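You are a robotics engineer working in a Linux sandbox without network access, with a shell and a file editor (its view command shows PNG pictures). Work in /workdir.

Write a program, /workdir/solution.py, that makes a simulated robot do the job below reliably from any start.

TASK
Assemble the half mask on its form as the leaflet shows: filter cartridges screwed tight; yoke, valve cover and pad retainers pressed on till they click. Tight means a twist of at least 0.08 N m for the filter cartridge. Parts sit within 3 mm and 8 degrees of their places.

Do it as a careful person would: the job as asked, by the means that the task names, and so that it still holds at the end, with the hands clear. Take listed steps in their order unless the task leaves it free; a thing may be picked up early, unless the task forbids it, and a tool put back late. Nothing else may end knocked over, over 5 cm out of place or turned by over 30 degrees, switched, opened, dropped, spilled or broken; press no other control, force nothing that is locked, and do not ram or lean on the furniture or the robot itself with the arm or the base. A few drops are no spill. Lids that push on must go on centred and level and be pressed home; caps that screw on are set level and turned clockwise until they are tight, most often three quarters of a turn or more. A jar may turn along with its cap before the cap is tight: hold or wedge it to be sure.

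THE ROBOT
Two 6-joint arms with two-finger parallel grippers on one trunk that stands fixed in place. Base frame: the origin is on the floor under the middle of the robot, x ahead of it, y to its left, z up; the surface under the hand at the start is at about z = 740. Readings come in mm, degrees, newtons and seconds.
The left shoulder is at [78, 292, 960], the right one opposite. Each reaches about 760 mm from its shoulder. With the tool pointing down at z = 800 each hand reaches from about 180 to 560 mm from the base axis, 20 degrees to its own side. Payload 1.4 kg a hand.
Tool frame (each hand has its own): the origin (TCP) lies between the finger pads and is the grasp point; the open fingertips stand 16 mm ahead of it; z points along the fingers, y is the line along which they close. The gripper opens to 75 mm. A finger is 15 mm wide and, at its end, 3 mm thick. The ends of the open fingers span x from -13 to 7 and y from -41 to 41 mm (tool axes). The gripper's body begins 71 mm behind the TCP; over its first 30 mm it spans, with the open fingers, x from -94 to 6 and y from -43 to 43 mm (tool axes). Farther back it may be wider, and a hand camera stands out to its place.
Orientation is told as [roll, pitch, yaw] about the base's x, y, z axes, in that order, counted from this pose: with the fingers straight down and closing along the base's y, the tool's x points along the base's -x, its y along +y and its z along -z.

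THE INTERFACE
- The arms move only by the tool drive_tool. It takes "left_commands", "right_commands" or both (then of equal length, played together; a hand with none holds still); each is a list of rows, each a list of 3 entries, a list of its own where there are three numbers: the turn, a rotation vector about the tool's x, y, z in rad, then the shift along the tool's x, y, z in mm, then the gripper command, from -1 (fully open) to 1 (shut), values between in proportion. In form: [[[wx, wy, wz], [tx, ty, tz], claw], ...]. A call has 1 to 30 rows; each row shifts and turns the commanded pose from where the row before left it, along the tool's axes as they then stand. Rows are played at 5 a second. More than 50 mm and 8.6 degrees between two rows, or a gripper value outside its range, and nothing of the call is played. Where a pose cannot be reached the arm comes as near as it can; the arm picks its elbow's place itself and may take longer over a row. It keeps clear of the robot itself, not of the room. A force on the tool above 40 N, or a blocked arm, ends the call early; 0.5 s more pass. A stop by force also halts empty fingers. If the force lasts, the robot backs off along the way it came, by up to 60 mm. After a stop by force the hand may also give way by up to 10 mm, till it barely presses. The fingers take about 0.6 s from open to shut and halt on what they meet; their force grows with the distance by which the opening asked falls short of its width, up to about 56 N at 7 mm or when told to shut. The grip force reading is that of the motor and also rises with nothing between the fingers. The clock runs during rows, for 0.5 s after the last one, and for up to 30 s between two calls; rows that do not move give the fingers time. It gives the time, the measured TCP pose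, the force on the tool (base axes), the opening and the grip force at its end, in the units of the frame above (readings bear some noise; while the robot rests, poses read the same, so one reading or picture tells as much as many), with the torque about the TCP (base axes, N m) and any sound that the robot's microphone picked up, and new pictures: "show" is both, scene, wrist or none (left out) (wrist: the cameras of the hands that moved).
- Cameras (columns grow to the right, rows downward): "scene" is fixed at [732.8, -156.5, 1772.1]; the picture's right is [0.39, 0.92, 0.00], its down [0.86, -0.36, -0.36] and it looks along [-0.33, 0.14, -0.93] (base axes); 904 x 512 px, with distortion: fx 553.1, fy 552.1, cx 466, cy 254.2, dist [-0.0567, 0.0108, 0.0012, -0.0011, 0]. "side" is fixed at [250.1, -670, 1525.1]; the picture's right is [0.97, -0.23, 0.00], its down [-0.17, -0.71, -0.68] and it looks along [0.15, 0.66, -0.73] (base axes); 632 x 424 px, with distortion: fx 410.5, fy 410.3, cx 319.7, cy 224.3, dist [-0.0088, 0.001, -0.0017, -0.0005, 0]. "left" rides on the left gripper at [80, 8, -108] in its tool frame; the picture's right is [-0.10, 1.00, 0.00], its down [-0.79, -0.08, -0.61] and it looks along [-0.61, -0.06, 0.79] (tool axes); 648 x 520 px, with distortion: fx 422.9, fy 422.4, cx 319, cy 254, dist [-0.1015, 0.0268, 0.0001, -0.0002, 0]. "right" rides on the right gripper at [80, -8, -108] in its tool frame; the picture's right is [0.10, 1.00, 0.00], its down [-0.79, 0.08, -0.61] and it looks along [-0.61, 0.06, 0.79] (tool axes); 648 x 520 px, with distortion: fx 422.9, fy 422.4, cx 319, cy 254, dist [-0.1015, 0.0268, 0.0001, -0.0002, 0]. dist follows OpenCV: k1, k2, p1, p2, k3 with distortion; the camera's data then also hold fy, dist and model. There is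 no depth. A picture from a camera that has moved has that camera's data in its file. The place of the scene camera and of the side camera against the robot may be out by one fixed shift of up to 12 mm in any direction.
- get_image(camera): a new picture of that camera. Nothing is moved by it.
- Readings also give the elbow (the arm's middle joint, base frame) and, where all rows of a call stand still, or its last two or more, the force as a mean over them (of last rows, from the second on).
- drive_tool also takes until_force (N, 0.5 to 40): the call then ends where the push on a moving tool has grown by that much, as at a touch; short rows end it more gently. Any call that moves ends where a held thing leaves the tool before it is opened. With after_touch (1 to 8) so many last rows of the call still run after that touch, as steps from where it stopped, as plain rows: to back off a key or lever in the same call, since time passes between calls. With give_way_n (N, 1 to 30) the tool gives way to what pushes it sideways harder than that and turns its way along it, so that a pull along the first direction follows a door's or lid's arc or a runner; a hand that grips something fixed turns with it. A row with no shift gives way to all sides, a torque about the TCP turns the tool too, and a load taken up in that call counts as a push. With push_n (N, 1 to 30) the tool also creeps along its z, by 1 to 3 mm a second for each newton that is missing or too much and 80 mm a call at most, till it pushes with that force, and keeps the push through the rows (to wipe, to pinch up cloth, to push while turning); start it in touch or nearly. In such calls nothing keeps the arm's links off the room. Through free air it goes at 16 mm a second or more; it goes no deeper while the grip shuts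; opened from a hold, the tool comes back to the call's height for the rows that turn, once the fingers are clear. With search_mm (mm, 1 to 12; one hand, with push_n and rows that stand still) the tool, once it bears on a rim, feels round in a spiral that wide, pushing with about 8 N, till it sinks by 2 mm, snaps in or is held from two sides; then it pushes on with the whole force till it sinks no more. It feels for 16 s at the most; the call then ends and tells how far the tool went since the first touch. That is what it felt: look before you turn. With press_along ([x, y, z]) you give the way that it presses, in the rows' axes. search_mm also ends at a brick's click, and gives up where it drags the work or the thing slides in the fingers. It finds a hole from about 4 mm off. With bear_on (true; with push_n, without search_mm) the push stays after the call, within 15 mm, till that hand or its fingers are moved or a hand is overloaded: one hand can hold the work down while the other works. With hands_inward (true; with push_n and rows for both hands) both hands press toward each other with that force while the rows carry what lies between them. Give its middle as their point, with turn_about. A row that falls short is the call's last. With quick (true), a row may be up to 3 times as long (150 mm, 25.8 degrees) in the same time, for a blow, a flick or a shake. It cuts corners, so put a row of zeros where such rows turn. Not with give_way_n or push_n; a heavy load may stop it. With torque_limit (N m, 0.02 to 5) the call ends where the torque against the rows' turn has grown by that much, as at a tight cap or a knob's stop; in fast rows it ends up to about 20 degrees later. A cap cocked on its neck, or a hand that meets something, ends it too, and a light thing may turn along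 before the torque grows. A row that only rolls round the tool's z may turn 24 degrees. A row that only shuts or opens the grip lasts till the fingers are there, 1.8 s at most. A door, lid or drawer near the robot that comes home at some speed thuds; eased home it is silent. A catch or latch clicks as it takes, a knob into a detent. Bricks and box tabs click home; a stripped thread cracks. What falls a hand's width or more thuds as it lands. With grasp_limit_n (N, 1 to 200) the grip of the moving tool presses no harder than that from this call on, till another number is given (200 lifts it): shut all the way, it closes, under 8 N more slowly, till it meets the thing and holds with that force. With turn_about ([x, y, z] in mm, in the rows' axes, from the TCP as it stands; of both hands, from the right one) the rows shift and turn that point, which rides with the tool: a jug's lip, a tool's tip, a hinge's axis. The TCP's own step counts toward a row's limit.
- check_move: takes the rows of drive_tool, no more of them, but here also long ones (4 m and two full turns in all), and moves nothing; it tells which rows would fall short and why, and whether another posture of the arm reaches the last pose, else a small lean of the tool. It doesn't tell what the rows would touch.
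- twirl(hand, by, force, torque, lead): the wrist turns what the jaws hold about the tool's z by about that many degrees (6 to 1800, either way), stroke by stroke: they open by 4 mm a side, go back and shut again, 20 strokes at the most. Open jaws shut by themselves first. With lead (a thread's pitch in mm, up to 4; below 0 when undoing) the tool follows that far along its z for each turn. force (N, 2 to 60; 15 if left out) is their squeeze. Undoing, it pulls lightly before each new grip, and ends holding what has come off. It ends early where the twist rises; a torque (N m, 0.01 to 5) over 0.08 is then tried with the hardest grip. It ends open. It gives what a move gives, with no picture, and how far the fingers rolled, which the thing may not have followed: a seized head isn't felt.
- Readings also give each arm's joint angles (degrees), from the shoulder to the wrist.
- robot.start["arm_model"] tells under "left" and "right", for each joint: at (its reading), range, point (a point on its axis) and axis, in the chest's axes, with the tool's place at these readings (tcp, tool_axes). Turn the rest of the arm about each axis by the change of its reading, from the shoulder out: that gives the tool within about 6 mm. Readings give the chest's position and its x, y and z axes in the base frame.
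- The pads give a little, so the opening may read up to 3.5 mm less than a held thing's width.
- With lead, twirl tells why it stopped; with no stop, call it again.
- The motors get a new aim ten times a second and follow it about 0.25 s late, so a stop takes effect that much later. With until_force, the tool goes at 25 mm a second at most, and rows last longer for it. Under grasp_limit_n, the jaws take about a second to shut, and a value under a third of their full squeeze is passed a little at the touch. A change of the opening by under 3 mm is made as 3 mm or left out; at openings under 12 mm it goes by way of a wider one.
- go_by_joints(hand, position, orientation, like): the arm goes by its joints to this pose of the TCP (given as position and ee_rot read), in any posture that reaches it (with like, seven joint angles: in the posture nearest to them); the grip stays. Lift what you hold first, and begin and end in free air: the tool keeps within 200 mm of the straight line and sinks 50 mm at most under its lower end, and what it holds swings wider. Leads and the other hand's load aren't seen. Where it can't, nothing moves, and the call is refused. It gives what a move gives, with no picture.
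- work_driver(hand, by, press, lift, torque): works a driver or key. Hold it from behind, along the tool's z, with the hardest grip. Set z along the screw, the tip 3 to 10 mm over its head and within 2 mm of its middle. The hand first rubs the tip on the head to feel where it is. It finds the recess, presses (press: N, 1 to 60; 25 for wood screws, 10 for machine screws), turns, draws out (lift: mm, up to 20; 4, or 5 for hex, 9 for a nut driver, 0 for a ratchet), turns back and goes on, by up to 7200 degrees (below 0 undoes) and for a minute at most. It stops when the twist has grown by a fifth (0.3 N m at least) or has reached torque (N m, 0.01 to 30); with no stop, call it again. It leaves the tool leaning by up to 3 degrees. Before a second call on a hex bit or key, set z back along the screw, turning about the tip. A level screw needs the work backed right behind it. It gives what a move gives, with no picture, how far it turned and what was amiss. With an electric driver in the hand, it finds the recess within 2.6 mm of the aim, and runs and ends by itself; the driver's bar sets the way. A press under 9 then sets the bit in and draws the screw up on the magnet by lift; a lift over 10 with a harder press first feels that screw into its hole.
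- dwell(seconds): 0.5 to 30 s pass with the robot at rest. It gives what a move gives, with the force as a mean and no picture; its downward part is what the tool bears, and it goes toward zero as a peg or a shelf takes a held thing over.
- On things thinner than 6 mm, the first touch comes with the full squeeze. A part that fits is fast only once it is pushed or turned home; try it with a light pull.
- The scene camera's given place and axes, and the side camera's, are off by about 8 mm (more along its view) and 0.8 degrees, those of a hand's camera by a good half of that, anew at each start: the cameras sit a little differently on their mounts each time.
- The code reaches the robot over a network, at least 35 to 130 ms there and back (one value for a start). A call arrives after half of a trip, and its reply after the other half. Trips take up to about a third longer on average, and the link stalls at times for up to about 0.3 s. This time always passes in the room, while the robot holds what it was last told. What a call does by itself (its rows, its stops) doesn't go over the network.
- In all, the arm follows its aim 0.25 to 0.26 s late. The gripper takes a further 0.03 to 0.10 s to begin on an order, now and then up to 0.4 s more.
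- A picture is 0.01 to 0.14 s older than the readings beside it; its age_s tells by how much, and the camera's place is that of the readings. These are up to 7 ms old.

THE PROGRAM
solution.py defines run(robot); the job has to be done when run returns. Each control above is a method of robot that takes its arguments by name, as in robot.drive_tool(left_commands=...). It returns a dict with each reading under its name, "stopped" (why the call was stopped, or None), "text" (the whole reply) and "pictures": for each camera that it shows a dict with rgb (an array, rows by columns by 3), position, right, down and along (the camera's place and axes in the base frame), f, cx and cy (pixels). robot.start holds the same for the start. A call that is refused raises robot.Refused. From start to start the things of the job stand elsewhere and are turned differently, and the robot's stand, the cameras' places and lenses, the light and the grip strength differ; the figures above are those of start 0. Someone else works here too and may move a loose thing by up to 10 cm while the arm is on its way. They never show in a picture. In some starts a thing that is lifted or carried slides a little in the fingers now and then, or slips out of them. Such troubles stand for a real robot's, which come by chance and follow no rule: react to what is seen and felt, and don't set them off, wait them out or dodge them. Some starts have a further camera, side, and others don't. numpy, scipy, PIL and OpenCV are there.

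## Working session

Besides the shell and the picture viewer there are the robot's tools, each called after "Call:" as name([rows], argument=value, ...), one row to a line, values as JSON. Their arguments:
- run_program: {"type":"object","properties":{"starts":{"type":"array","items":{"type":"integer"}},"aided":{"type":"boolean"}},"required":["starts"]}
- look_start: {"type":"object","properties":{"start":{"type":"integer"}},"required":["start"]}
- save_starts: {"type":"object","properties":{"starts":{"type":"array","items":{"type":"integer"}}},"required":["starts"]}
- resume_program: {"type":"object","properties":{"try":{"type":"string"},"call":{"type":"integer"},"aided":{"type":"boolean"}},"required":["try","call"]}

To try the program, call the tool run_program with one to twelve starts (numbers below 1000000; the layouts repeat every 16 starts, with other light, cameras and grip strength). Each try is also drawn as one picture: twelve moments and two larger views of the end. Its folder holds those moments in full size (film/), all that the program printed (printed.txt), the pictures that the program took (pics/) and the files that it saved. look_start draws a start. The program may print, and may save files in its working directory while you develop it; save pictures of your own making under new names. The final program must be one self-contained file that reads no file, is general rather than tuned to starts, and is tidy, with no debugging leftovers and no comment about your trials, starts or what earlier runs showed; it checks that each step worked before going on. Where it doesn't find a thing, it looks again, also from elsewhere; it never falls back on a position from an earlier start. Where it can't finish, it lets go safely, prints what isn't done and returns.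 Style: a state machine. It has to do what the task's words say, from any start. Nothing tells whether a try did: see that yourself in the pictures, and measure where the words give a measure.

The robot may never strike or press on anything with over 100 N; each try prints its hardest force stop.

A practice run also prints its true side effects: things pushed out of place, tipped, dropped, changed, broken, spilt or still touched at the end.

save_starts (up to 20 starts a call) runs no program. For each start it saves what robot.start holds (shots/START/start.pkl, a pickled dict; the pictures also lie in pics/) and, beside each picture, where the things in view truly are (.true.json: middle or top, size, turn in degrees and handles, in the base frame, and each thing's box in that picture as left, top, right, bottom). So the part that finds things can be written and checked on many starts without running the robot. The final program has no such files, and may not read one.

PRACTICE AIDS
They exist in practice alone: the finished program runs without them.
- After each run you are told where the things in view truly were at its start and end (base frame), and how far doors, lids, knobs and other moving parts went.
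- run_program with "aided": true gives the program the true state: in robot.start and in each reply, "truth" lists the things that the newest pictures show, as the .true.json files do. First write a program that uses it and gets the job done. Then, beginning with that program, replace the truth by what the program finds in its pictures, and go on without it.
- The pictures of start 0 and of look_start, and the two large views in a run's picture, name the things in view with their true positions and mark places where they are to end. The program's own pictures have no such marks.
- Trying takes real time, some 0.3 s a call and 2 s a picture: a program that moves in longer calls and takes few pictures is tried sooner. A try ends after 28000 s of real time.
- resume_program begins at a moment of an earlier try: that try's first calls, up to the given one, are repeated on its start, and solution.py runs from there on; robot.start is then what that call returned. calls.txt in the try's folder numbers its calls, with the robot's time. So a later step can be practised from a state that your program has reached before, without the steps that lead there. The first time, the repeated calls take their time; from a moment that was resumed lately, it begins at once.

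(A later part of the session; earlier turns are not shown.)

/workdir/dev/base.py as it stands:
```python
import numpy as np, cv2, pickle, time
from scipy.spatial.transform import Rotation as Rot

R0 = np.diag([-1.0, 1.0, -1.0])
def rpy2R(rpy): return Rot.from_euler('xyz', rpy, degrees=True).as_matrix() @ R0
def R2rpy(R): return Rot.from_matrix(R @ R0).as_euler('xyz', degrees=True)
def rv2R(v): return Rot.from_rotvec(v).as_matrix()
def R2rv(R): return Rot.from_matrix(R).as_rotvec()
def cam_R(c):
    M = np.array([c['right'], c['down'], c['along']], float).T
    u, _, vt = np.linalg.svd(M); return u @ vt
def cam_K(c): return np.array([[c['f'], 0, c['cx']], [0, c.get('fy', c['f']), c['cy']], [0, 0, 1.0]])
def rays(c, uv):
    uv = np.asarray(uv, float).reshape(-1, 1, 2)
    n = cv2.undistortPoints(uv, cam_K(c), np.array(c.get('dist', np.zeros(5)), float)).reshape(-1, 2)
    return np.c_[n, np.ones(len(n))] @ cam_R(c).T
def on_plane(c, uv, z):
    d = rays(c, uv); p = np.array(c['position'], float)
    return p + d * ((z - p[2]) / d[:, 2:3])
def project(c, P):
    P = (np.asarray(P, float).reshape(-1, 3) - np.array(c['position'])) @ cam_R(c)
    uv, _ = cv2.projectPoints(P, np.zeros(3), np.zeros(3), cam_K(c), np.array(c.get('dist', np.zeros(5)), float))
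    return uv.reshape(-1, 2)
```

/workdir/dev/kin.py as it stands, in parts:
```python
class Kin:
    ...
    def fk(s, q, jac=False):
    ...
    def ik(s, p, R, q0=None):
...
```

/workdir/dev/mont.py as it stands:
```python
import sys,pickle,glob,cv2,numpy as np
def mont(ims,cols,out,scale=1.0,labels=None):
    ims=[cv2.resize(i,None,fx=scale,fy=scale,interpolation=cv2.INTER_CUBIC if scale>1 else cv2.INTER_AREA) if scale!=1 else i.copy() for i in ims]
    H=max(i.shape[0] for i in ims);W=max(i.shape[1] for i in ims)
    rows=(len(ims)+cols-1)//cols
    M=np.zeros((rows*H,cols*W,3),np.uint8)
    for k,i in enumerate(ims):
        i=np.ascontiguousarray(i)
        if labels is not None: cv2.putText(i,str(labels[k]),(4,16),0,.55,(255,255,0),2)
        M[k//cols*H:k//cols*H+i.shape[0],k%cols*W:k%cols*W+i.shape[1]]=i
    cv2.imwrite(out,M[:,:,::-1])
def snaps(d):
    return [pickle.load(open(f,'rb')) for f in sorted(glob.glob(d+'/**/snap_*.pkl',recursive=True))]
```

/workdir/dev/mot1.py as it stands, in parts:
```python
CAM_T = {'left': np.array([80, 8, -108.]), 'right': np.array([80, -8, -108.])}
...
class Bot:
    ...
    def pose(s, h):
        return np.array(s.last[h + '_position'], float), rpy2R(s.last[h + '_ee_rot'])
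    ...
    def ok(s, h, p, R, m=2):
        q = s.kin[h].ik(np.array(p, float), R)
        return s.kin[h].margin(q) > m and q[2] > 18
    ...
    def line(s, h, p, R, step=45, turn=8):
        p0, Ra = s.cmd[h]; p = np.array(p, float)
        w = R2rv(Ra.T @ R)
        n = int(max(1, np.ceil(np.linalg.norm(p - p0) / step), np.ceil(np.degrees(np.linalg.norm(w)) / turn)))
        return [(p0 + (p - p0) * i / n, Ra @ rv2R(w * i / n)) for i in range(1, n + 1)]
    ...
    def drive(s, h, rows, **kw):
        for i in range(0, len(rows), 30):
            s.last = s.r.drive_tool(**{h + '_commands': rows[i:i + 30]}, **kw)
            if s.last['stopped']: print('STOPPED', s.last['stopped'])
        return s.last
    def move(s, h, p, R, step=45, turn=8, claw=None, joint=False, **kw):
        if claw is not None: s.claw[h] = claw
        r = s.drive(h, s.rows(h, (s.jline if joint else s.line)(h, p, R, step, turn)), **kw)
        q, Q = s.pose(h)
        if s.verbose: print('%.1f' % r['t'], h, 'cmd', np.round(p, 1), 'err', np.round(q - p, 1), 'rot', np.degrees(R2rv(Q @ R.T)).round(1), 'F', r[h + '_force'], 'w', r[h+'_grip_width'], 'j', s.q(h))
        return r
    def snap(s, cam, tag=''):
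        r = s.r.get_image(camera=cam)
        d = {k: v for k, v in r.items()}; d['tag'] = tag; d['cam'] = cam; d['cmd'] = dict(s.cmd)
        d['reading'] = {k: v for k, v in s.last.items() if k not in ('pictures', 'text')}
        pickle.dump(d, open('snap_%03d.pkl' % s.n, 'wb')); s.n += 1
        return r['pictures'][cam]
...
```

View /workdir/tmp/m0.png

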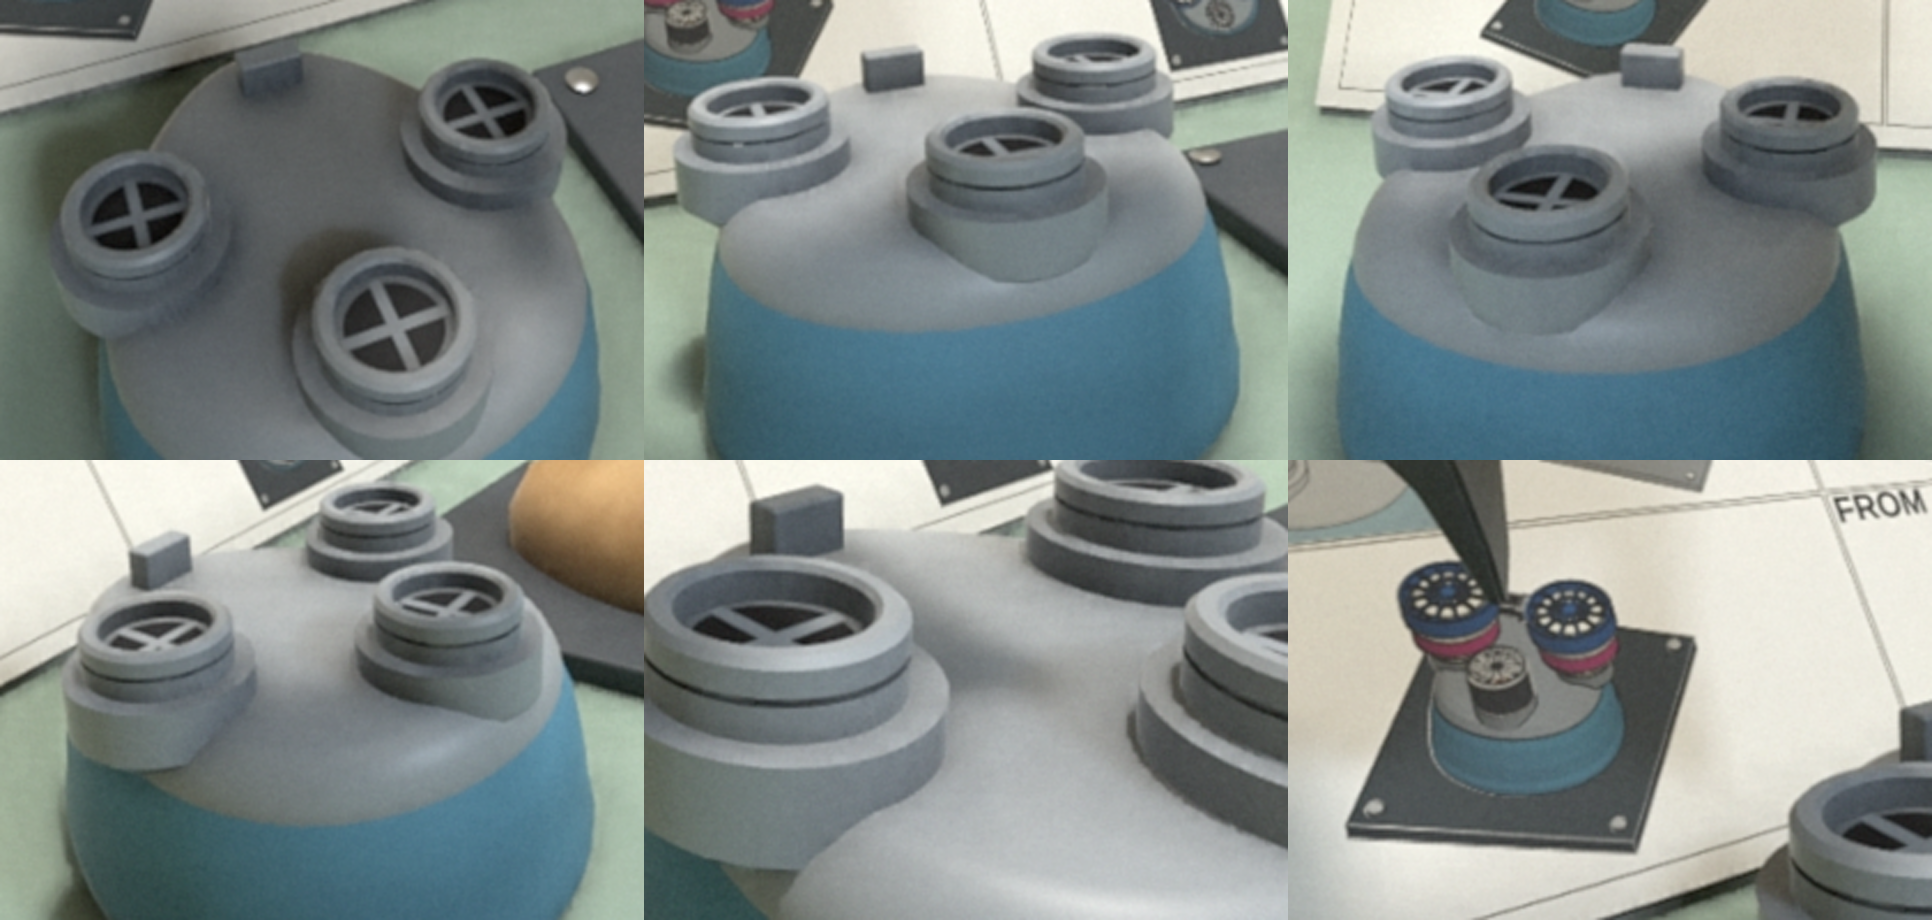

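View /workdir/tmp/m1.png

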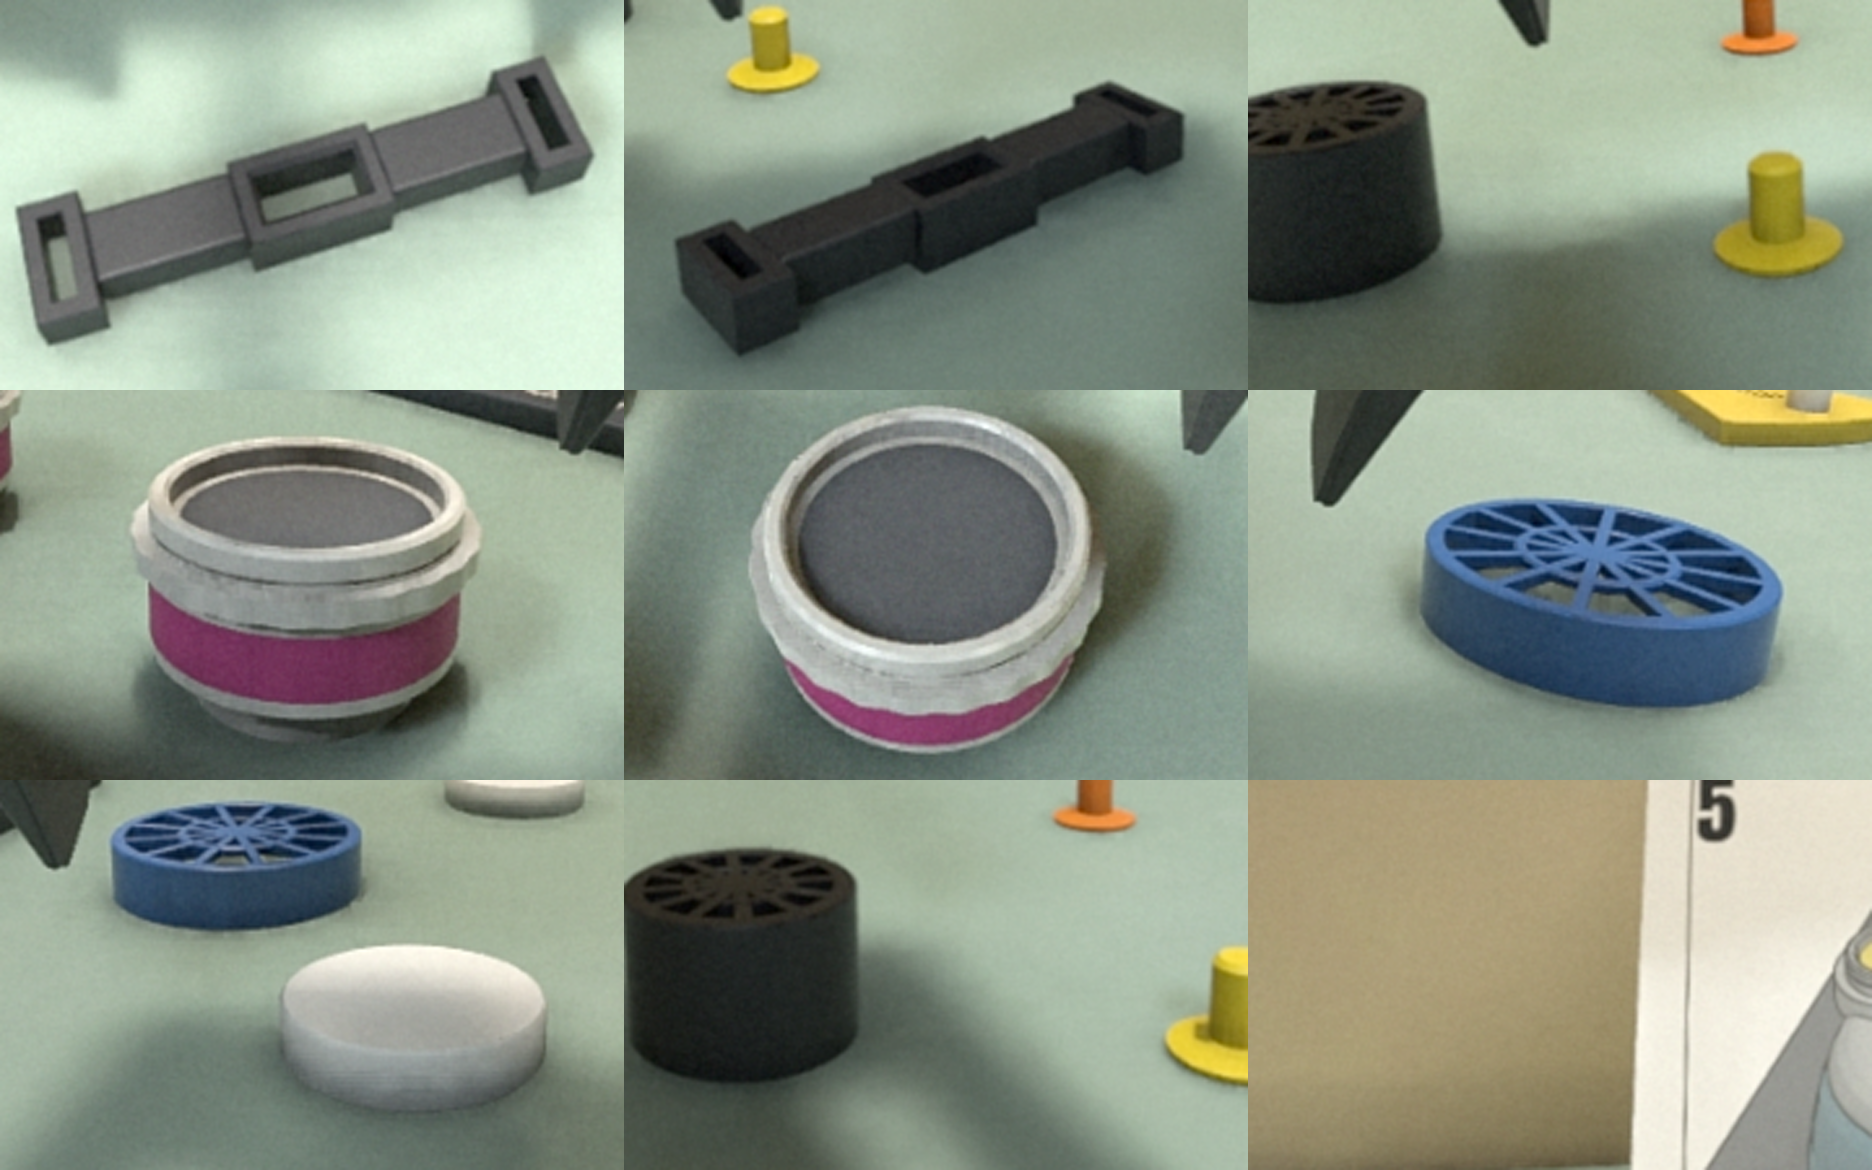

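```bash
cd /workdir/dev; cat > aik.py <<'EOF'
from base import *
LIM=np.array([[-148,173],[-88,118],[2,175],[-88,88],[2,178],[-118,118.]])
def aik(h,p,R):
    """analytic IK, nominal"""
    s=1 if h=='left' else -1
    x,y,z=R.T
    W=p-44*x-166.4*z-np.array([60,300*s,960.])
    b=np.arctan2(W[1],W[0]); e=np.array([np.cos(b),np.sin(b),0]); n=np.array([-e[1],e[0],0])
    zr,zn,zz=z@e,z@n,z[2]
    ph=np.arctan2(zr,-zz)
    j6=np.arcsin(zn)
    r=W@e-73.9*np.sin(ph)-20; hh=W[2]+73.9*np.cos(ph)
    L1,L2=264,np.hypot(245,60); D=np.hypot(r,hh)
    if D>=L1+L2: return None,L1+L2-D
    g=np.arccos((D*D-L1*L1-L2*L2)/(2*L1*L2))
    j2=np.arctan2(r,hh)-np.arctan2(L2*np.sin(g),L1+L2*np.cos(g))
    j4=g+np.arctan2(60,245)
    j5=np.pi-ph-j2-j4
    x0=-(e*np.cos(ph)+np.array([0,0,1])*np.sin(ph))
    j7=np.arctan2(np.cross(x0,x)@z,x0@x)
    return np.degrees([-s*b,j2,j4,j5,np.pi/2+s*j6,-s*j7]),L1+L2-D
def tool_R(yaw, tilt, spin=0):
    return Rot.from_euler('zyz', [spin, -tilt, yaw], degrees=True).as_matrix() @ R0
EOF
python3 -c "
from aik import *
from mont import *
np.set_printoptions(suppress=True,precision=1,linewidth=200)
S=snaps('../runs/005_start0')
for s in S[1::5]:
    h=s['cam'];r=s['reading']
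    print(h,aik(h,np.array(r[h+'_position']),rpy2R(r[h+'_ee_rot']))[0],r[h+'_joint angles'])
F={0:(566,-20),1:(532,-112),2:(546,-124),4:(535,-17),5:(534,152),7:(526,-191),8:(539,1),10:(562,-86),11:(579,-159),13:(559,-76),14:(563,102),15:(547,-22)}
for k,(x,y) in F.items():
    y=-abs(y)
    out=[]
    for roll in (0,8,16,24):
        best=[]
        for t in (0,20,30,45,60,75):
            R=rv2R([0,-np.radians(roll),0])@tool_R(90,t)
            p=np.array([x+42,y-33,822.])-10*R[:,2]
            best.append(int(aik('right',p,R)[1]))
        out.append(best)
    print(k,x,y,out)
"
```

```text
left [ 12.   42.8  85.4  51.3  90.  -24.7] [12.0, 42.8, 0.0, 85.5, 51.2, 90.0, -24.7]
left [-13.   33.6 100.   26.3  90.4   0.8] [-13.0, 33.6, 0.0, 100.0, 26.3, 90.4, 0.8]
left [  6.6  34.3  91.1  23.7  63.7 -36.4] [6.5, 34.2, 0.0, 91.1, 23.6, 63.6, -36.5]
right [-12.2  57.1  64.4  73.   89.7   0.5] [-12.2, 57.1, 0.0, 64.5, 72.9, 89.7, 0.5]
right [41.6 61.3 51.3 82.  89.8  1. ] [41.6, 61.3, 0.0, 51.4, 81.9, 89.9, 1.0]
right [ 19.6  33.1  88.3  29.6  68.9 -33.6] [19.5, 33.1, 0.0, 88.3, 29.7, 68.8, -33.7]
0 566 -20 [[-94, -58, -42, -21, -2, 18], [-64, -26, -10, 9, 24, 37], [-33, 6, 21, 39, 49, 55], [-3, 37, 53, 67, 73, 71]]
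1 532 -112 [[-26, -1, 8, 18, 23, 19], [5, 32, 41, 50, 51, 42], [37, 66, 75, 82, 79, 64], [69, 100, 108, 113, 106, 86]]
2 546 -124 [[-35, -12, -4, 4, 7, 0], [-2, 21, 29, 36, 35, 21], [29, 55, 63, 68, 62, 43], [61, 89, 97, 99, 89, 65]]
4 535 -17 [[-69, -31, -14, 8, 29, 51], [-39, 0, 17, 39, 55, 69], [-9, 32, 49, 68, 80, 87], [19, 63, 80, 97, 103, 103]]
5 534 -152 [[-15, 2, 9, 14, 12, -4], [17, 37, 43, 46, 39, 16], [50, 72, 77, 78, 67, 37], [83, 106, 111, 109, 95, 58]]
7 526 -191 [[1, 14, 17, 16, 8, -16], [35, 49, 51, 48, 34, 1], [69, 84, 86, 80, 62, 19], [102, 119, 120, 112, 89, 37]]
8 539 -1 [[-80, -41, -22, 1, 24, 48], [-51, -9, 8, 31, 49, 66], [-21, 22, 40, 60, 74, 82], [7, 53, 70, 88, 97, 98]]
10 562 -86 [[-63, -36, -24, -11, -2, 2], [-31, -2, 8, 20, 25, 24], [0, 31, 42, 51, 52, 46], [31, 64, 75, 82, 78, 66]]
11 579 -159 [[-56, -39, -34, -30, -33, -51], [-22, -5, 0, 1, -6, -30], [10, 30, 34, 33, 21, -9], [43, 64, 68, 64, 48, 11]]
13 559 -76 [[-64, -35, -23, -8, 2, 9], [-32, -2, 9, 23, 29, 31], [-1, 31, 43, 54, 56, 52], [30, 64, 75, 84, 82, 72]]
14 563 -102 [[-58, -33, -23, -11, -5, -6], [-26, 0, 10, 19, 22, 16], [6, 34, 44, 51, 49, 38], [37, 68, 77, 82, 76, 59]]
15 547 -22 [[-77, -40, -24, -2, 17, 38], [-47, -8, 8, 28, 43, 56], [-16, 24, 40, 58, 68, 74], [12, 55, 71, 86, 92, 91]]
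```

```bash
cd /workdir/dev; cat > e3.py <<'EOF'

def run(robot):
    np.set_printoptions(suppress=True, linewidth=200, precision=2)
    b = Bot(robot)
    # hands look at each other
    pl = np.array([400, 30, 900.]); 
    b.move('right', [300, -400, 950], tool_R(0, 15), joint=True)
    b.move('left', pl, tool_R(0, 10), joint=True)
    for yaw, claw in ((0, -1), (-90, -1), (-90, 1), (-135, -1)):
        b.move('left', pl, tool_R(yaw, 0 if yaw else 0), claw=claw, joint=True)
        for tgt, dist in ((pl + [10, 0, 70], 330), (pl + [0, 0, 20], 240)):
            R = tool_R(90, 62)
            d = R @ np.array([-np.sin(np.radians(24)), 0, np.cos(np.radians(24))])
            p = tgt - d * dist - R @ CAM_T['right']
            if b.ok('right', p, R):
                b.move('right', p, R, joint=True); b.snap('right', 'hand%d' % yaw)
                if dist > 300: b.snap('scene', 'hand')
            else: print('no', p)
        b.move('right', [380, -250, 950], tool_R(70, 55), joint=True)
    b.move('right', [400, -400, 900], tool_R(0, 0), joint=True)
    b.move('left', [400, 350, 900], tool_R(0, 0), joint=True)
    for h in ('left', 'right'):
        for claw in (-1, -.5, 0, .5, .75, 1):
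            b.move(h, *b.cmd[h], claw=claw); b.snap(h, 'claw')
    # friction
    h = 'right'; b.verbose = False
    k = b.kin[h]
    p = np.array([560, -60, 860.]); R = tool_R(25, 30)
    b.move(h, p, R, joint=True)
    q0 = k.ik(p, R)
    out = []
    for j in range(6):
        for d in (1.5, 1, .5, 0, -.5, -1, -1.5, -1.7, -1.9, -1.5, -1, -.5, 0, .2, .4, 0):
            q = q0.copy(); q[j] += d
            r = b.move(h, *k.fk(q))
            qm = k.ik(*b.pose(h), q0)
            out.append((j, d, qm - q0, b.q(h) - q0, r[h + '_force']))
            print(j, d, qm - q0, r[h + '_force'], r['t'])
    pickle.dump(out, open('fric.pkl', 'wb'))
EOF
cat base.py kin.py mot1.py e3.py > ../solution.py
```

```text
(no output)
```

Call:
run_program(starts=[0], aided=true)

```text
start 0: the program ran to its end; ended at 130 s after 153 calls; force stops 0; side effects: none; picture: runs/006_start0/film.png
truly, at the start (base frame, mm): mask facepiece middle [589.0, 153.0, 773.0], turned -89.0 degrees; inlet valve middle [447.0, 154.0, 748.0], turned 134.0 degrees; inlet valve middle [475.0, 327.0, 748.0], turned -105.0 degrees; outlet valve middle [601.0, 334.0, 748.0], turned -16.0 degrees; dust pad middle [479.0, -238.0, 745.0], turned -161.0 degrees; dust pad middle [655.0, -242.0, 745.0], turned -25.0 degrees; valve cover middle [478.0, 404.0, 752.0], turned -105.0 degrees; strap yoke middle [436.0, 254.0, 746.0], turned 157.0 degrees; filter cartridge middle [302.0, 35.0, 758.0], turned 129.0 degrees; pad retainer middle [370.0, -371.0, 747.0], turned -13.0 degrees; filter cartridge middle [318.0, -79.0, 758.0], turned 15.0 degrees; pad retainer middle [554.0, -184.0, 747.0], turned 179.0 degrees
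truly, at the end (base frame, mm): mask facepiece middle [589.0, 153.0, 773.0], turned -89.0 degrees; inlet valve middle [447.0, 154.0, 748.0], turned 134.0 degrees; inlet valve middle [475.0, 327.0, 748.0], turned -105.0 degrees; outlet valve middle [601.0, 334.0, 748.0], turned -16.0 degrees; dust pad middle [479.0, -238.0, 745.0], turned -161.0 degrees; dust pad middle [655.0, -242.0, 745.0], turned -25.0 degrees; valve cover middle [478.0, 404.0, 752.0], turned -105.0 degrees; strap yoke middle [436.0, 254.0, 746.0], turned 157.0 degrees; filter cartridge middle [302.0, 35.0, 758.0], turned 129.0 degrees; pad retainer middle [370.0, -371.0, 747.0], turned -13.0 degrees; filter cartridge middle [318.0, -79.0, 758.0], turned 15.0 degrees; pad retainer middle [554.0, -184.0, 747.0], turned 179.0 degrees; leaflet middle [795.0, 97.0, 873.0], turned -88.0 degrees
5, -1.6] 100.3
3 -0.5 [-2.81 -1.56  1.03  0.23 -1.17 -3.03] [-0.1, -0.3, -0.5] 101.1
3 0 [-2.87 -1.49  0.73  1.16 -1.12 -3.01] [-10.7, -3.7, -1.9] 101.8
3 0.2 [-2.81 -1.57  0.84  1.23 -1.03 -3.05] [-1.6, 0.1, -0.9] 102.6
3 0.4 [-2.82 -1.57  0.77  1.3  -1.04 -3.06] [2.2, 0.8, -0.4] 103.4
3 0 [-2.79 -1.49  0.06  1.83 -1.03 -3.03] [-3.8, -2.0, -1.7] 104.2
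4 1.5 [-2.9  -1.58  0.62  1.21  0.11 -2.95] [4.8, 2.0, 0.5] 105.0
4 1 [-2.77 -1.54  0.56  1.44  0.14 -2.93] [1.7, 1.1, 0.5] 105.8
4 0.5 [-2.75 -1.53  0.58  1.31 -0.06 -2.91] [1.8, 1.1, 0.9] 106.5
4 0 [-2.64 -1.53  0.2   1.71 -0.71 -2.99] [4.3, 1.5, -0.2] 107.3
4 -0.5 [-2.8  -1.58  0.26  1.63 -1.19 -2.78] [4.9, 2.5, -0.4] 108.1
4 -1 [-2.76 -1.6   0.35  1.58 -1.82 -2.83] [0.4, 0.1, 1.0] 108.9
4 -1.5 [-2.74 -1.65  0.53  1.47 -2.41 -2.81] [-2.9, -1.1, 0.1] 109.7
4 -1.7 [-2.76 -1.65  0.51  1.49 -2.42 -2.83] [-0.9, -0.1, 0.3] 110.5
4 -1.9 [-2.76 -1.6   0.41  1.64 -2.41 -2.83] [2.2, 0.5, 0.8] 111.2
4 -1.5 [-2.84 -1.55  0.37  1.64 -2.45 -2.9 ] [-2.5, -1.4, -0.7] 112.0
4 -1 [-2.93 -1.55  0.83  1.16 -2.05 -2.89] [-8.4, -2.9, -2.3] 112.9
4 -0.5 [-2.8  -1.47 -0.03  1.83 -1.59 -3.12] [-5.2, -1.8, -0.6] 113.7
4 0 [-2.73 -1.45 -0.12  1.77 -1.01 -2.97] [0.1, 0.3, 0.7] 114.5
4 0.2 [-2.72 -1.43 -0.11  1.74 -1.   -2.96] [0.8, -0.1, -0.3] 115.3
4 0.4 [-2.78 -1.45 -0.08  1.73 -0.98 -2.93] [-1.4, -0.9, 0.1] 116.1
4 0 [-2.95 -1.57  0.16  1.62 -1.12 -3.  ] [10.1, 4.2, 0.5] 117.0
5 1.5 [-2.76 -1.67  0.24  1.63 -1.03 -1.79] [5.7, 2.8, 0.7] 117.8
5 1 [-2.82 -1.6  -0.    1.91 -1.05 -1.84] [-1.4, -0.8, -0.4] 118.6
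5 0.5 [-2.81 -1.53  0.07  1.56 -1.05 -2.34] [2.1, 1.7, 0.3] 119.4
5 0 [-2.74 -1.45 -0.3   2.25 -1.   -2.64] [0.9, 0.6, -0.7] 120.2
5 -0.5 [-2.85 -1.47 -0.    1.78 -1.11 -3.16] [3.8, 1.4, -0.1] 121.0
5 -1 [-2.8  -1.58  0.84  1.24 -1.12 -3.56] [3.3, 0.4, 0.2] 121.8
5 -1.5 [-2.77 -1.59  0.4   1.47 -1.02 -4.23] [-2.3, -1.3, -0.8] 122.6
5 -1.7 [-2.87 -1.58  0.3   1.55 -1.12 -4.4 ] [-0.1, 0.8, 0.0] 123.4
5 -1.9 [-2.87 -1.57  0.32  1.53 -1.12 -4.4 ] [0.2, 0.3, -1.4] 124.2
5 -1.5 [-2.87 -1.58  0.3   1.55 -1.12 -4.4 ] [0.9, -0.2, -0.1] 125.0
5 -1 [-2.82 -1.55  0.5   1.43 -0.99 -4.01] [1.2, 1.1, 0.5] 125.8
5 -0.5 [-2.73 -1.63  0.81  1.41 -1.03 -3.77] [-10.7, -5.0, -0.6] 126.7
5 0 [-2.84 -1.74  0.81  1.13 -1.06 -3.24] [5.2, 3.6, 0.2] 127.4
5 0.2 [-2.7  -1.77  0.88  1.19 -0.89 -2.95] [2.9, 0.5, -2.7] 128.2
5 0.4 [-2.73 -1.77  0.94  1.12 -0.9  -2.98] [-0.4, 0.4, 0.3] 129.0
5 0 [-2.76 -1.74  0.89  1.24 -1.01 -3.01] [-2.4, -0.7, -1.8] 129.8
```

```bash
cd /workdir/dev; python3 -c "
from mont import *
d=sorted(glob.glob('../runs/*'))[-1]
S=snaps(d)
print([(i,s['tag']) for i,s in enumerate(S)])
G=lambda im:(255*(im/255.)**.65).astype(np.uint8)
I=[i for i,s in enumerate(S) if s['tag'].startswith('hand') and s['cam']!='scene']
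mont([G(S[i]['pictures'][S[i]['cam']]['rgb'][::-1,::-1]) for i in I],4,'../tmp/m0.png',.75,I)
I=[i for i,s in enumerate(S) if s['tag']=='claw']
mont([G(S[i]['pictures'][S[i]['cam']]['rgb'][::-1,::-1][:380]) for i in I],4,'../tmp/m1.png',.7,I)
np.set_printoptions(suppress=True, linewidth=200, precision=2)
o=pickle.load(open(d+'/fric.pkl','rb'))
print(np.array([x[1] for x in o[:16]]))
for j in range(6): print(j,np.array([x[2][j] for x in o if x[0]==j]))
"; grep -v '^[0-5] ' ../runs/006*/printed.txt | cut -c1-170 | head -40
```

```text
[(0, 'hand0'), (1, 'hand'), (2, 'hand0'), (3, 'hand-90'), (4, 'hand'), (5, 'hand-90'), (6, 'hand-90'), (7, 'hand'), (8, 'hand-90'), (9, 'hand-135'), (10, 'hand'), (11, 'hand-135'), (12, 'claw'), (13, 'claw'), (14, 'claw'), (15, 'claw'), (16, 'claw'), (17, 'claw'), (18, 'claw'), (19, 'claw'), (20, 'claw'), (21, 'claw'), (22, 'claw'), (23, 'claw')]
[ 1.5  1.   0.5  0.  -0.5 -1.  -1.5 -1.7 -1.9 -1.5 -1.  -0.5  0.   0.2  0.4  0. ]
0 [-1.56 -1.63 -2.06 -2.6  -3.08 -3.63 -4.24 -4.38 -4.42 -4.31 -3.97 -3.43 -2.92 -2.78 -2.52 -2.76]
1 [-0.85 -0.84 -1.12 -1.22 -1.74 -2.36 -2.63 -2.83 -2.94 -2.98 -3.07 -2.63 -2.21 -2.24 -1.91 -1.92]
2 [ 2.08  1.61  1.29  0.01 -0.04 -0.58 -1.35 -1.53 -1.82 -0.79 -0.74  0.41  1.23  1.33  1.63  0.72]
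3 [ 2.66  2.08  1.74  1.48  0.31  0.91  0.44  0.22 -0.42  0.47  0.06  0.23  1.16  1.23  1.3   1.83]
4 [ 0.11  0.14 -0.06 -0.71 -1.19 -1.82 -2.41 -2.42 -2.41 -2.45 -2.05 -1.59 -1.01 -1.   -0.98 -1.12]
5 [-1.79 -1.84 -2.34 -2.64 -3.16 -3.56 -4.23 -4.4  -4.4  -4.4  -4.01 -3.77 -3.24 -2.95 -2.98 -3.01]
2.4 right cmd [ 300 -400  950] err [-0.4  0.6 -1.3] rot [-0.2  0.4 -0.1] F [1.5, -0.1, 1.0] w 74.9 j [-22.3  -6.1 116.7  55.8  84.7 -21.7]
4.2 left cmd [400.  30. 900.] err [-3.   0.1 -0.9] rot [ 0.   0.2 -0.3] F [-7.3, 6.8, -1.6] w 74.9 j [37.5 38.  71.3 62.8 95.9 36.8]
5.2 left cmd [400.  30. 900.] err [-1.   0.7  0.1] rot [ 0.  -0.3  0.2] F [-11.0, 6.8, -2.4] w 74.9 j [35.2 47.6 55.6 76.6 90.2 35.4]
8.8 right cmd [ 402.  -166.3 1013. ] err [-0.4 -2.3 -0.2] rot [-0.4  0.  -0.4] F [-7.2, 3.5, -2.0] w 74.9 j [  1.1  14.3  91.9  71.1  28.5 -87. ]
10.2 right cmd [392.  -76.5 956.7] err [-1.2  0.5 -0.3] rot [ 0.2  0.1 -0.1] F [6.2, -0.3, 0.8] w 74.9 j [ 16.4  11.1 111.4  29.3  32.  -57.6]
11.9 right cmd [ 380 -250  950] err [ 0.1 -1.5  0.6] rot [ 0.4 -0.1  0.2] F [3.5, -0.9, 1.4] w 74.9 j [-11.4   2.3 117.6  48.2  35.5 -75.4]
14.9 left cmd [400.  30. 900.] err [ 0.8  0.3 -2.8] rot [0.3 0.3 0.4] F [0.9, -0.6, -0.1] w 74.9 j [ 42.6  46.9  57.5  75.9  90.  -46.9]
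16.1 right cmd [ 402.  -166.3 1013. ] err [ 1.3 -2.4 -0.1] rot [-0.4 -0.2 -0.3] F [-7.6, 2.5, -1.3] w 74.9 j [  1.   14.8  91.4  71.4  28.4 -87.5]
17.4 right cmd [392.  -76.5 956.7] err [  5.9 -22.3   9. ] rot [-0.3  0.1 -0. ] F [2.3, -0.2, 0.5] w 74.9 j [ 12.6  12.1 106.8  39.2  30.7 -64.8]
19.2 right cmd [ 380 -250  950] err [  6.8 -22.1  12.4] rot [-0.3  0.1  0.4] F [-1.7, 2.7, -0.8] w 74.9 j [-14.7   5.4 111.   56.7  35.6 -81.5]
20.6 left cmd [400.  30. 900.] err [ 0.4  0.8 -2.6] rot [0.1 0.2 0.1] F [0.2, -0.9, 0.6] w 0.0 j [ 42.6  46.5  58.2  75.5  90.  -47.3]
21.8 right cmd [ 402.  -166.3 1013. ] err [  4.4 -21.7  11.8] rot [-0.9 -0.  -0.1] F [-8.2, 2.7, -3.3] w 74.9 j [ -2.   17.3  85.1  81.   29.  -94. ]
23.2 right cmd [392.  -76.5 956.7] err [  8.3 -23.7   9.2] rot [-0.4  0.2  0. ] F [3.3, -2.1, 0.7] w 74.9 j [ 12.3  12.8 105.8  40.2  30.6 -65.4]
25.0 right cmd [ 380 -250  950] err [  6.5 -23.7  12.2] rot [-0.4  0.2  0.2] F [-3.5, 5.0, -2.0] w 74.9 j [-15.    5.3 111.   56.9  35.6 -81.7]
26.8 left cmd [400.  30. 900.] err [-0.3  1.5 -2.9] rot [0.4 0.4 0.5] F [-3.5, 2.5, -0.6] w 74.9 j [ 44.2  37.9  72.8  69.8  90.  -90.4]
27.9 right cmd [ 402.  -166.3 1013. ] err [  5.9 -25.8  13.7] rot [-0.9 -0.3 -0.2] F [-5.4, 2.4, -2.0] w 74.9 j [ -2.7  17.8  84.2  82.3  29.  -95.2]
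29.3 right cmd [392.  -76.5 956.7] err [  7.1 -27.3  14.7] rot [-0.6  0.1  0.6] F [7.6, -2.4, 2.1] w 74.9 j [ 11.8  12.6 104.6  43.1  30.5 -67.3]
31.0 right cmd [ 380 -250  950] err [  9.2 -25.2  14.4] rot [-0.2 -0.2  0.3] F [0.3, 1.9, -0.2] w 74.9 j [-15.2   5.8 110.   57.5  35.4 -82.2]
34.0 right cmd [ 400 -400  900] err [  7.6 -25.8  15.2] rot [-0.7 -0.2  0.6] F [-8.0, 3.4, -2.0] w 74.9 j [-17.5  31.7  78.7  69.2  90.6 -18.1]
38.0 left cmd [400 350 900] err [-0.6 -0.7 -1.2] rot [ 0.1  0.5 -0.2] F [4.6, 0.7, 0.3] w 74.9 j [-7.2 27.6 88.8 64.  90.2 -7.5]
38.8 left cmd [400. 350. 900.] err [-0.7 -0.9 -1.3] rot [ 0.1  0.5 -0.3] F [1.7, 0.7, -0.9] w 74.9 j [-7.2 27.6 88.8 64.1 90.2 -7.5]
39.9 left cmd [400. 350. 900.] err [-0.7 -0.9 -1.1] rot [ 0.   0.5 -0.1] F [1.6, 0.2, 0.1] w 56.2 j [-7.3 27.6 88.8 64.  90.1 -7.4]
41.0 left cmd [400. 350. 900.] err [-0.8 -0.9 -0.8] rot [ 0.   0.4 -0.2] F [2.2, 0.9, -0.7] w 38.2 j [-7.3 27.5 88.9 64.  90.1 -7.4]
42.2 left cmd [400. 350. 900.] err [-0.4 -1.  -0.8] rot [ 0.1  0.4 -0.2] F [1.9, 0.7, -0.1] w 19.1 j [-7.2 27.5 88.9 64.  90.1 -7.4]
43.1 left cmd [400. 350. 900.] err [-0.7 -0.9 -1.3] rot [ 0.1  0.3 -0.2] F [2.2, 0.4, -0.5] w 10.1 j [-7.3 27.4 89.1 63.8 90.1 -7.4]
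44.2 left cmd [400. 350. 900.] err [-0.7 -0.8 -0.8] rot [ 0.1  0.2 -0.2] F [2.3, -0.3, 0.7] w 0.0 j [-7.3 27.3 89.1 63.8 90.1 -7.4]
45.1 right cmd [ 400. -400.  900.] err [  8.  -26.3  15.4] rot [-0.7 -0.4  0.6] F [-2.0, 0.2, -0.2] w 74.9 j [-17.6  31.6  78.7  69.1  90.5 -18.2]
46.1 right cmd [ 400. -400.  900.] err [  7.8 -26.2  15.6] rot [-0.6 -0.2  0.4] F [-1.1, 1.0, 0.2] w 56.2 j [-17.6  31.8  78.3  69.5  90.5 -18.1]
47.2 right cmd [ 400. -400.  900.] err [  8.1 -26.3  15.5] rot [-0.6 -0.3  0.5] F [1.0, 0.9, 0.7] w 38.2 j [-17.6  31.8  78.4  69.4  90.5 -18.2]
48.3 right cmd [ 400. -400.  900.] err [  7.  -26.   14.2] rot [-0.5 -0.1  0.3] F [1.6, 0.0, 0.4] w 19.1 j [-17.6  31.8  78.7  69.2  90.5 -18. ]
49.3 right cmd [ 400. -400.  900.] err [  7.2 -25.9  15.1] rot [-0.5 -0.1  0.4] F [-0.3, 0.0, -0.3] w 10.1 j [-17.6  31.8  78.5  69.5  90.5 -18. ]
50.2 right cmd [ 400. -400.  900.] err [  7.2 -26.   15.1] rot [-0.5 -0.1  0.4] F [-0.5, 0.8, 0.1] w 0.0 j [-17.6  31.8  78.5  69.4  90.5 -18.1]
```

View /workdir/tmp/m0.png

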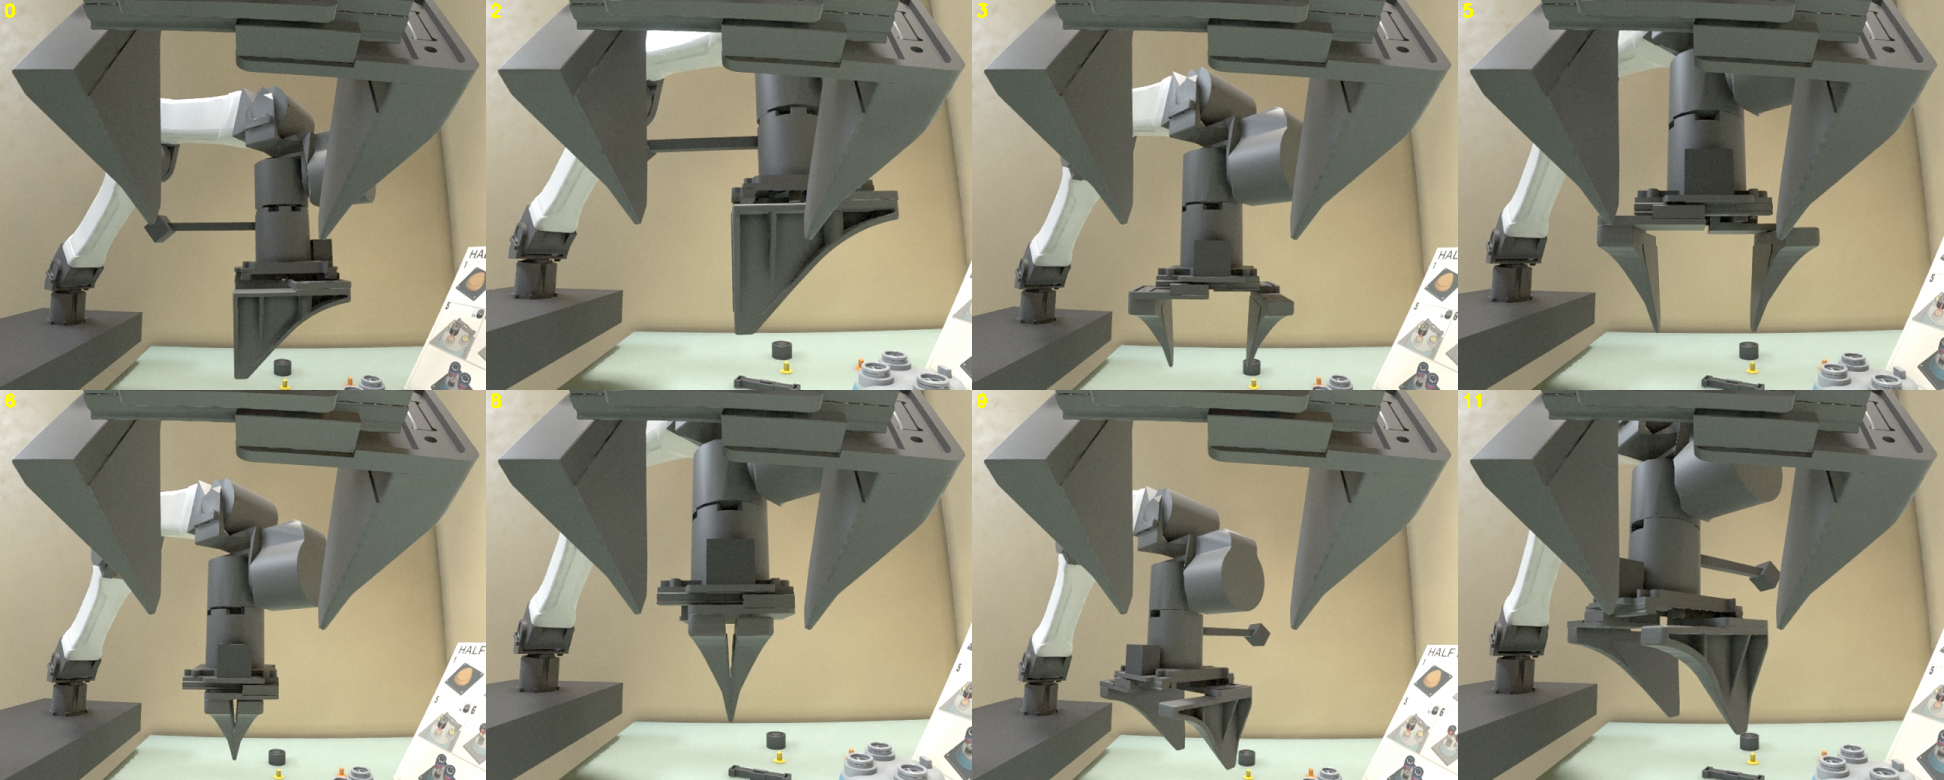

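View /workdir/tmp/m1.png

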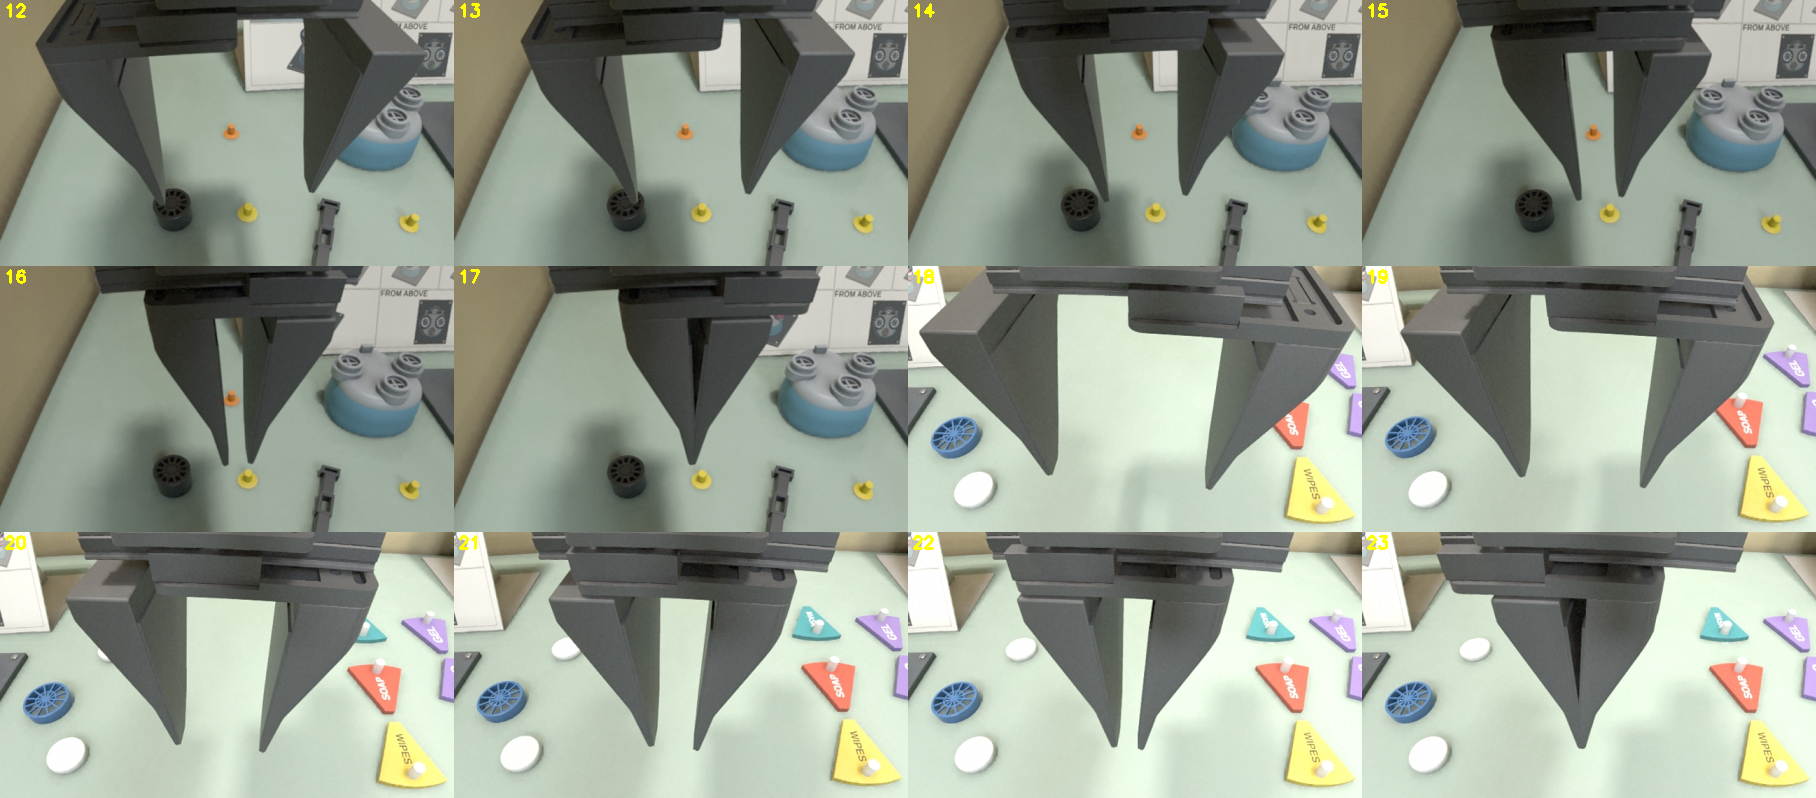

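```bash
cd /workdir/dev; cat > e4.py <<'EOF'

def run(robot):
    np.set_printoptions(suppress=True, linewidth=200, precision=2)
    b = Bot(robot)
    h = 'right'
    b.move('left', [300, 350, 950], tool_R(0, 15), joint=True)
    b.move(h, [450, -300, 900], tool_R(0, 0), joint=True)
    rows = b.rows(h, b.line(h, [560, -300, 900], tool_R(0, 0)))
    c = robot.check_move(right_commands=rows); print(c.keys(), c['text'])
    r = b.drive(h, rows); print(r['text'][:900]); print([k for k in r])
    p = np.array([560, -60, 870.]); R = tool_R(25, 30)
    r = robot.go_by_joints(hand=h, position=list(p), orientation=list(R2rpy(R))); b.last = r; b.cmd[h] = (p, R)
    print([l for l in r['text'].split('\n') if not l.startswith('left')])
    b.verbose = False
    def rep(tag):
        q, Q = b.pose(h)
        print(tag, '%.1f' % b.last['t'], b.cmd[h][0] - p, q - p, np.degrees(R2rv(Q @ R.T)).round(1), b.q(h), b.last[h + '_force'])
    rep('gbj')
    for i in range(3): b.move(h, p, R); rep('zero')
    for i in range(3): b.last = robot.dwell(seconds=1); rep('dwell')
    for i in range(2): b.drive(h, b.rows(h, [(p, R)] * 8)); rep('zero8')
    e = np.array([np.cos(np.radians(25)), np.sin(np.radians(25)), 0])
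    for ax in (np.array([0, 0, 1.]), e, np.cross([0, 0, 1], e)):
        for d in (8, 6, 4, 3, 2, 1, 0, -1, -2, -3, -4, -3, -2, -1, 0, 1, 2, 3, 0):
            b.move(h, p + ax * d, R); q, Q = b.pose(h)
            print(d, np.array([(q - p) @ e, (q - p) @ np.cross([0, 0, 1], e), (q - p)[2]]), np.degrees(R2rv(Q @ R.T)).round(1), b.q(h), b.last[h + '_force'])
        print()
EOF
cat base.py kin.py mot1.py e4.py > ../solution.py
```

```text
(no output)
```

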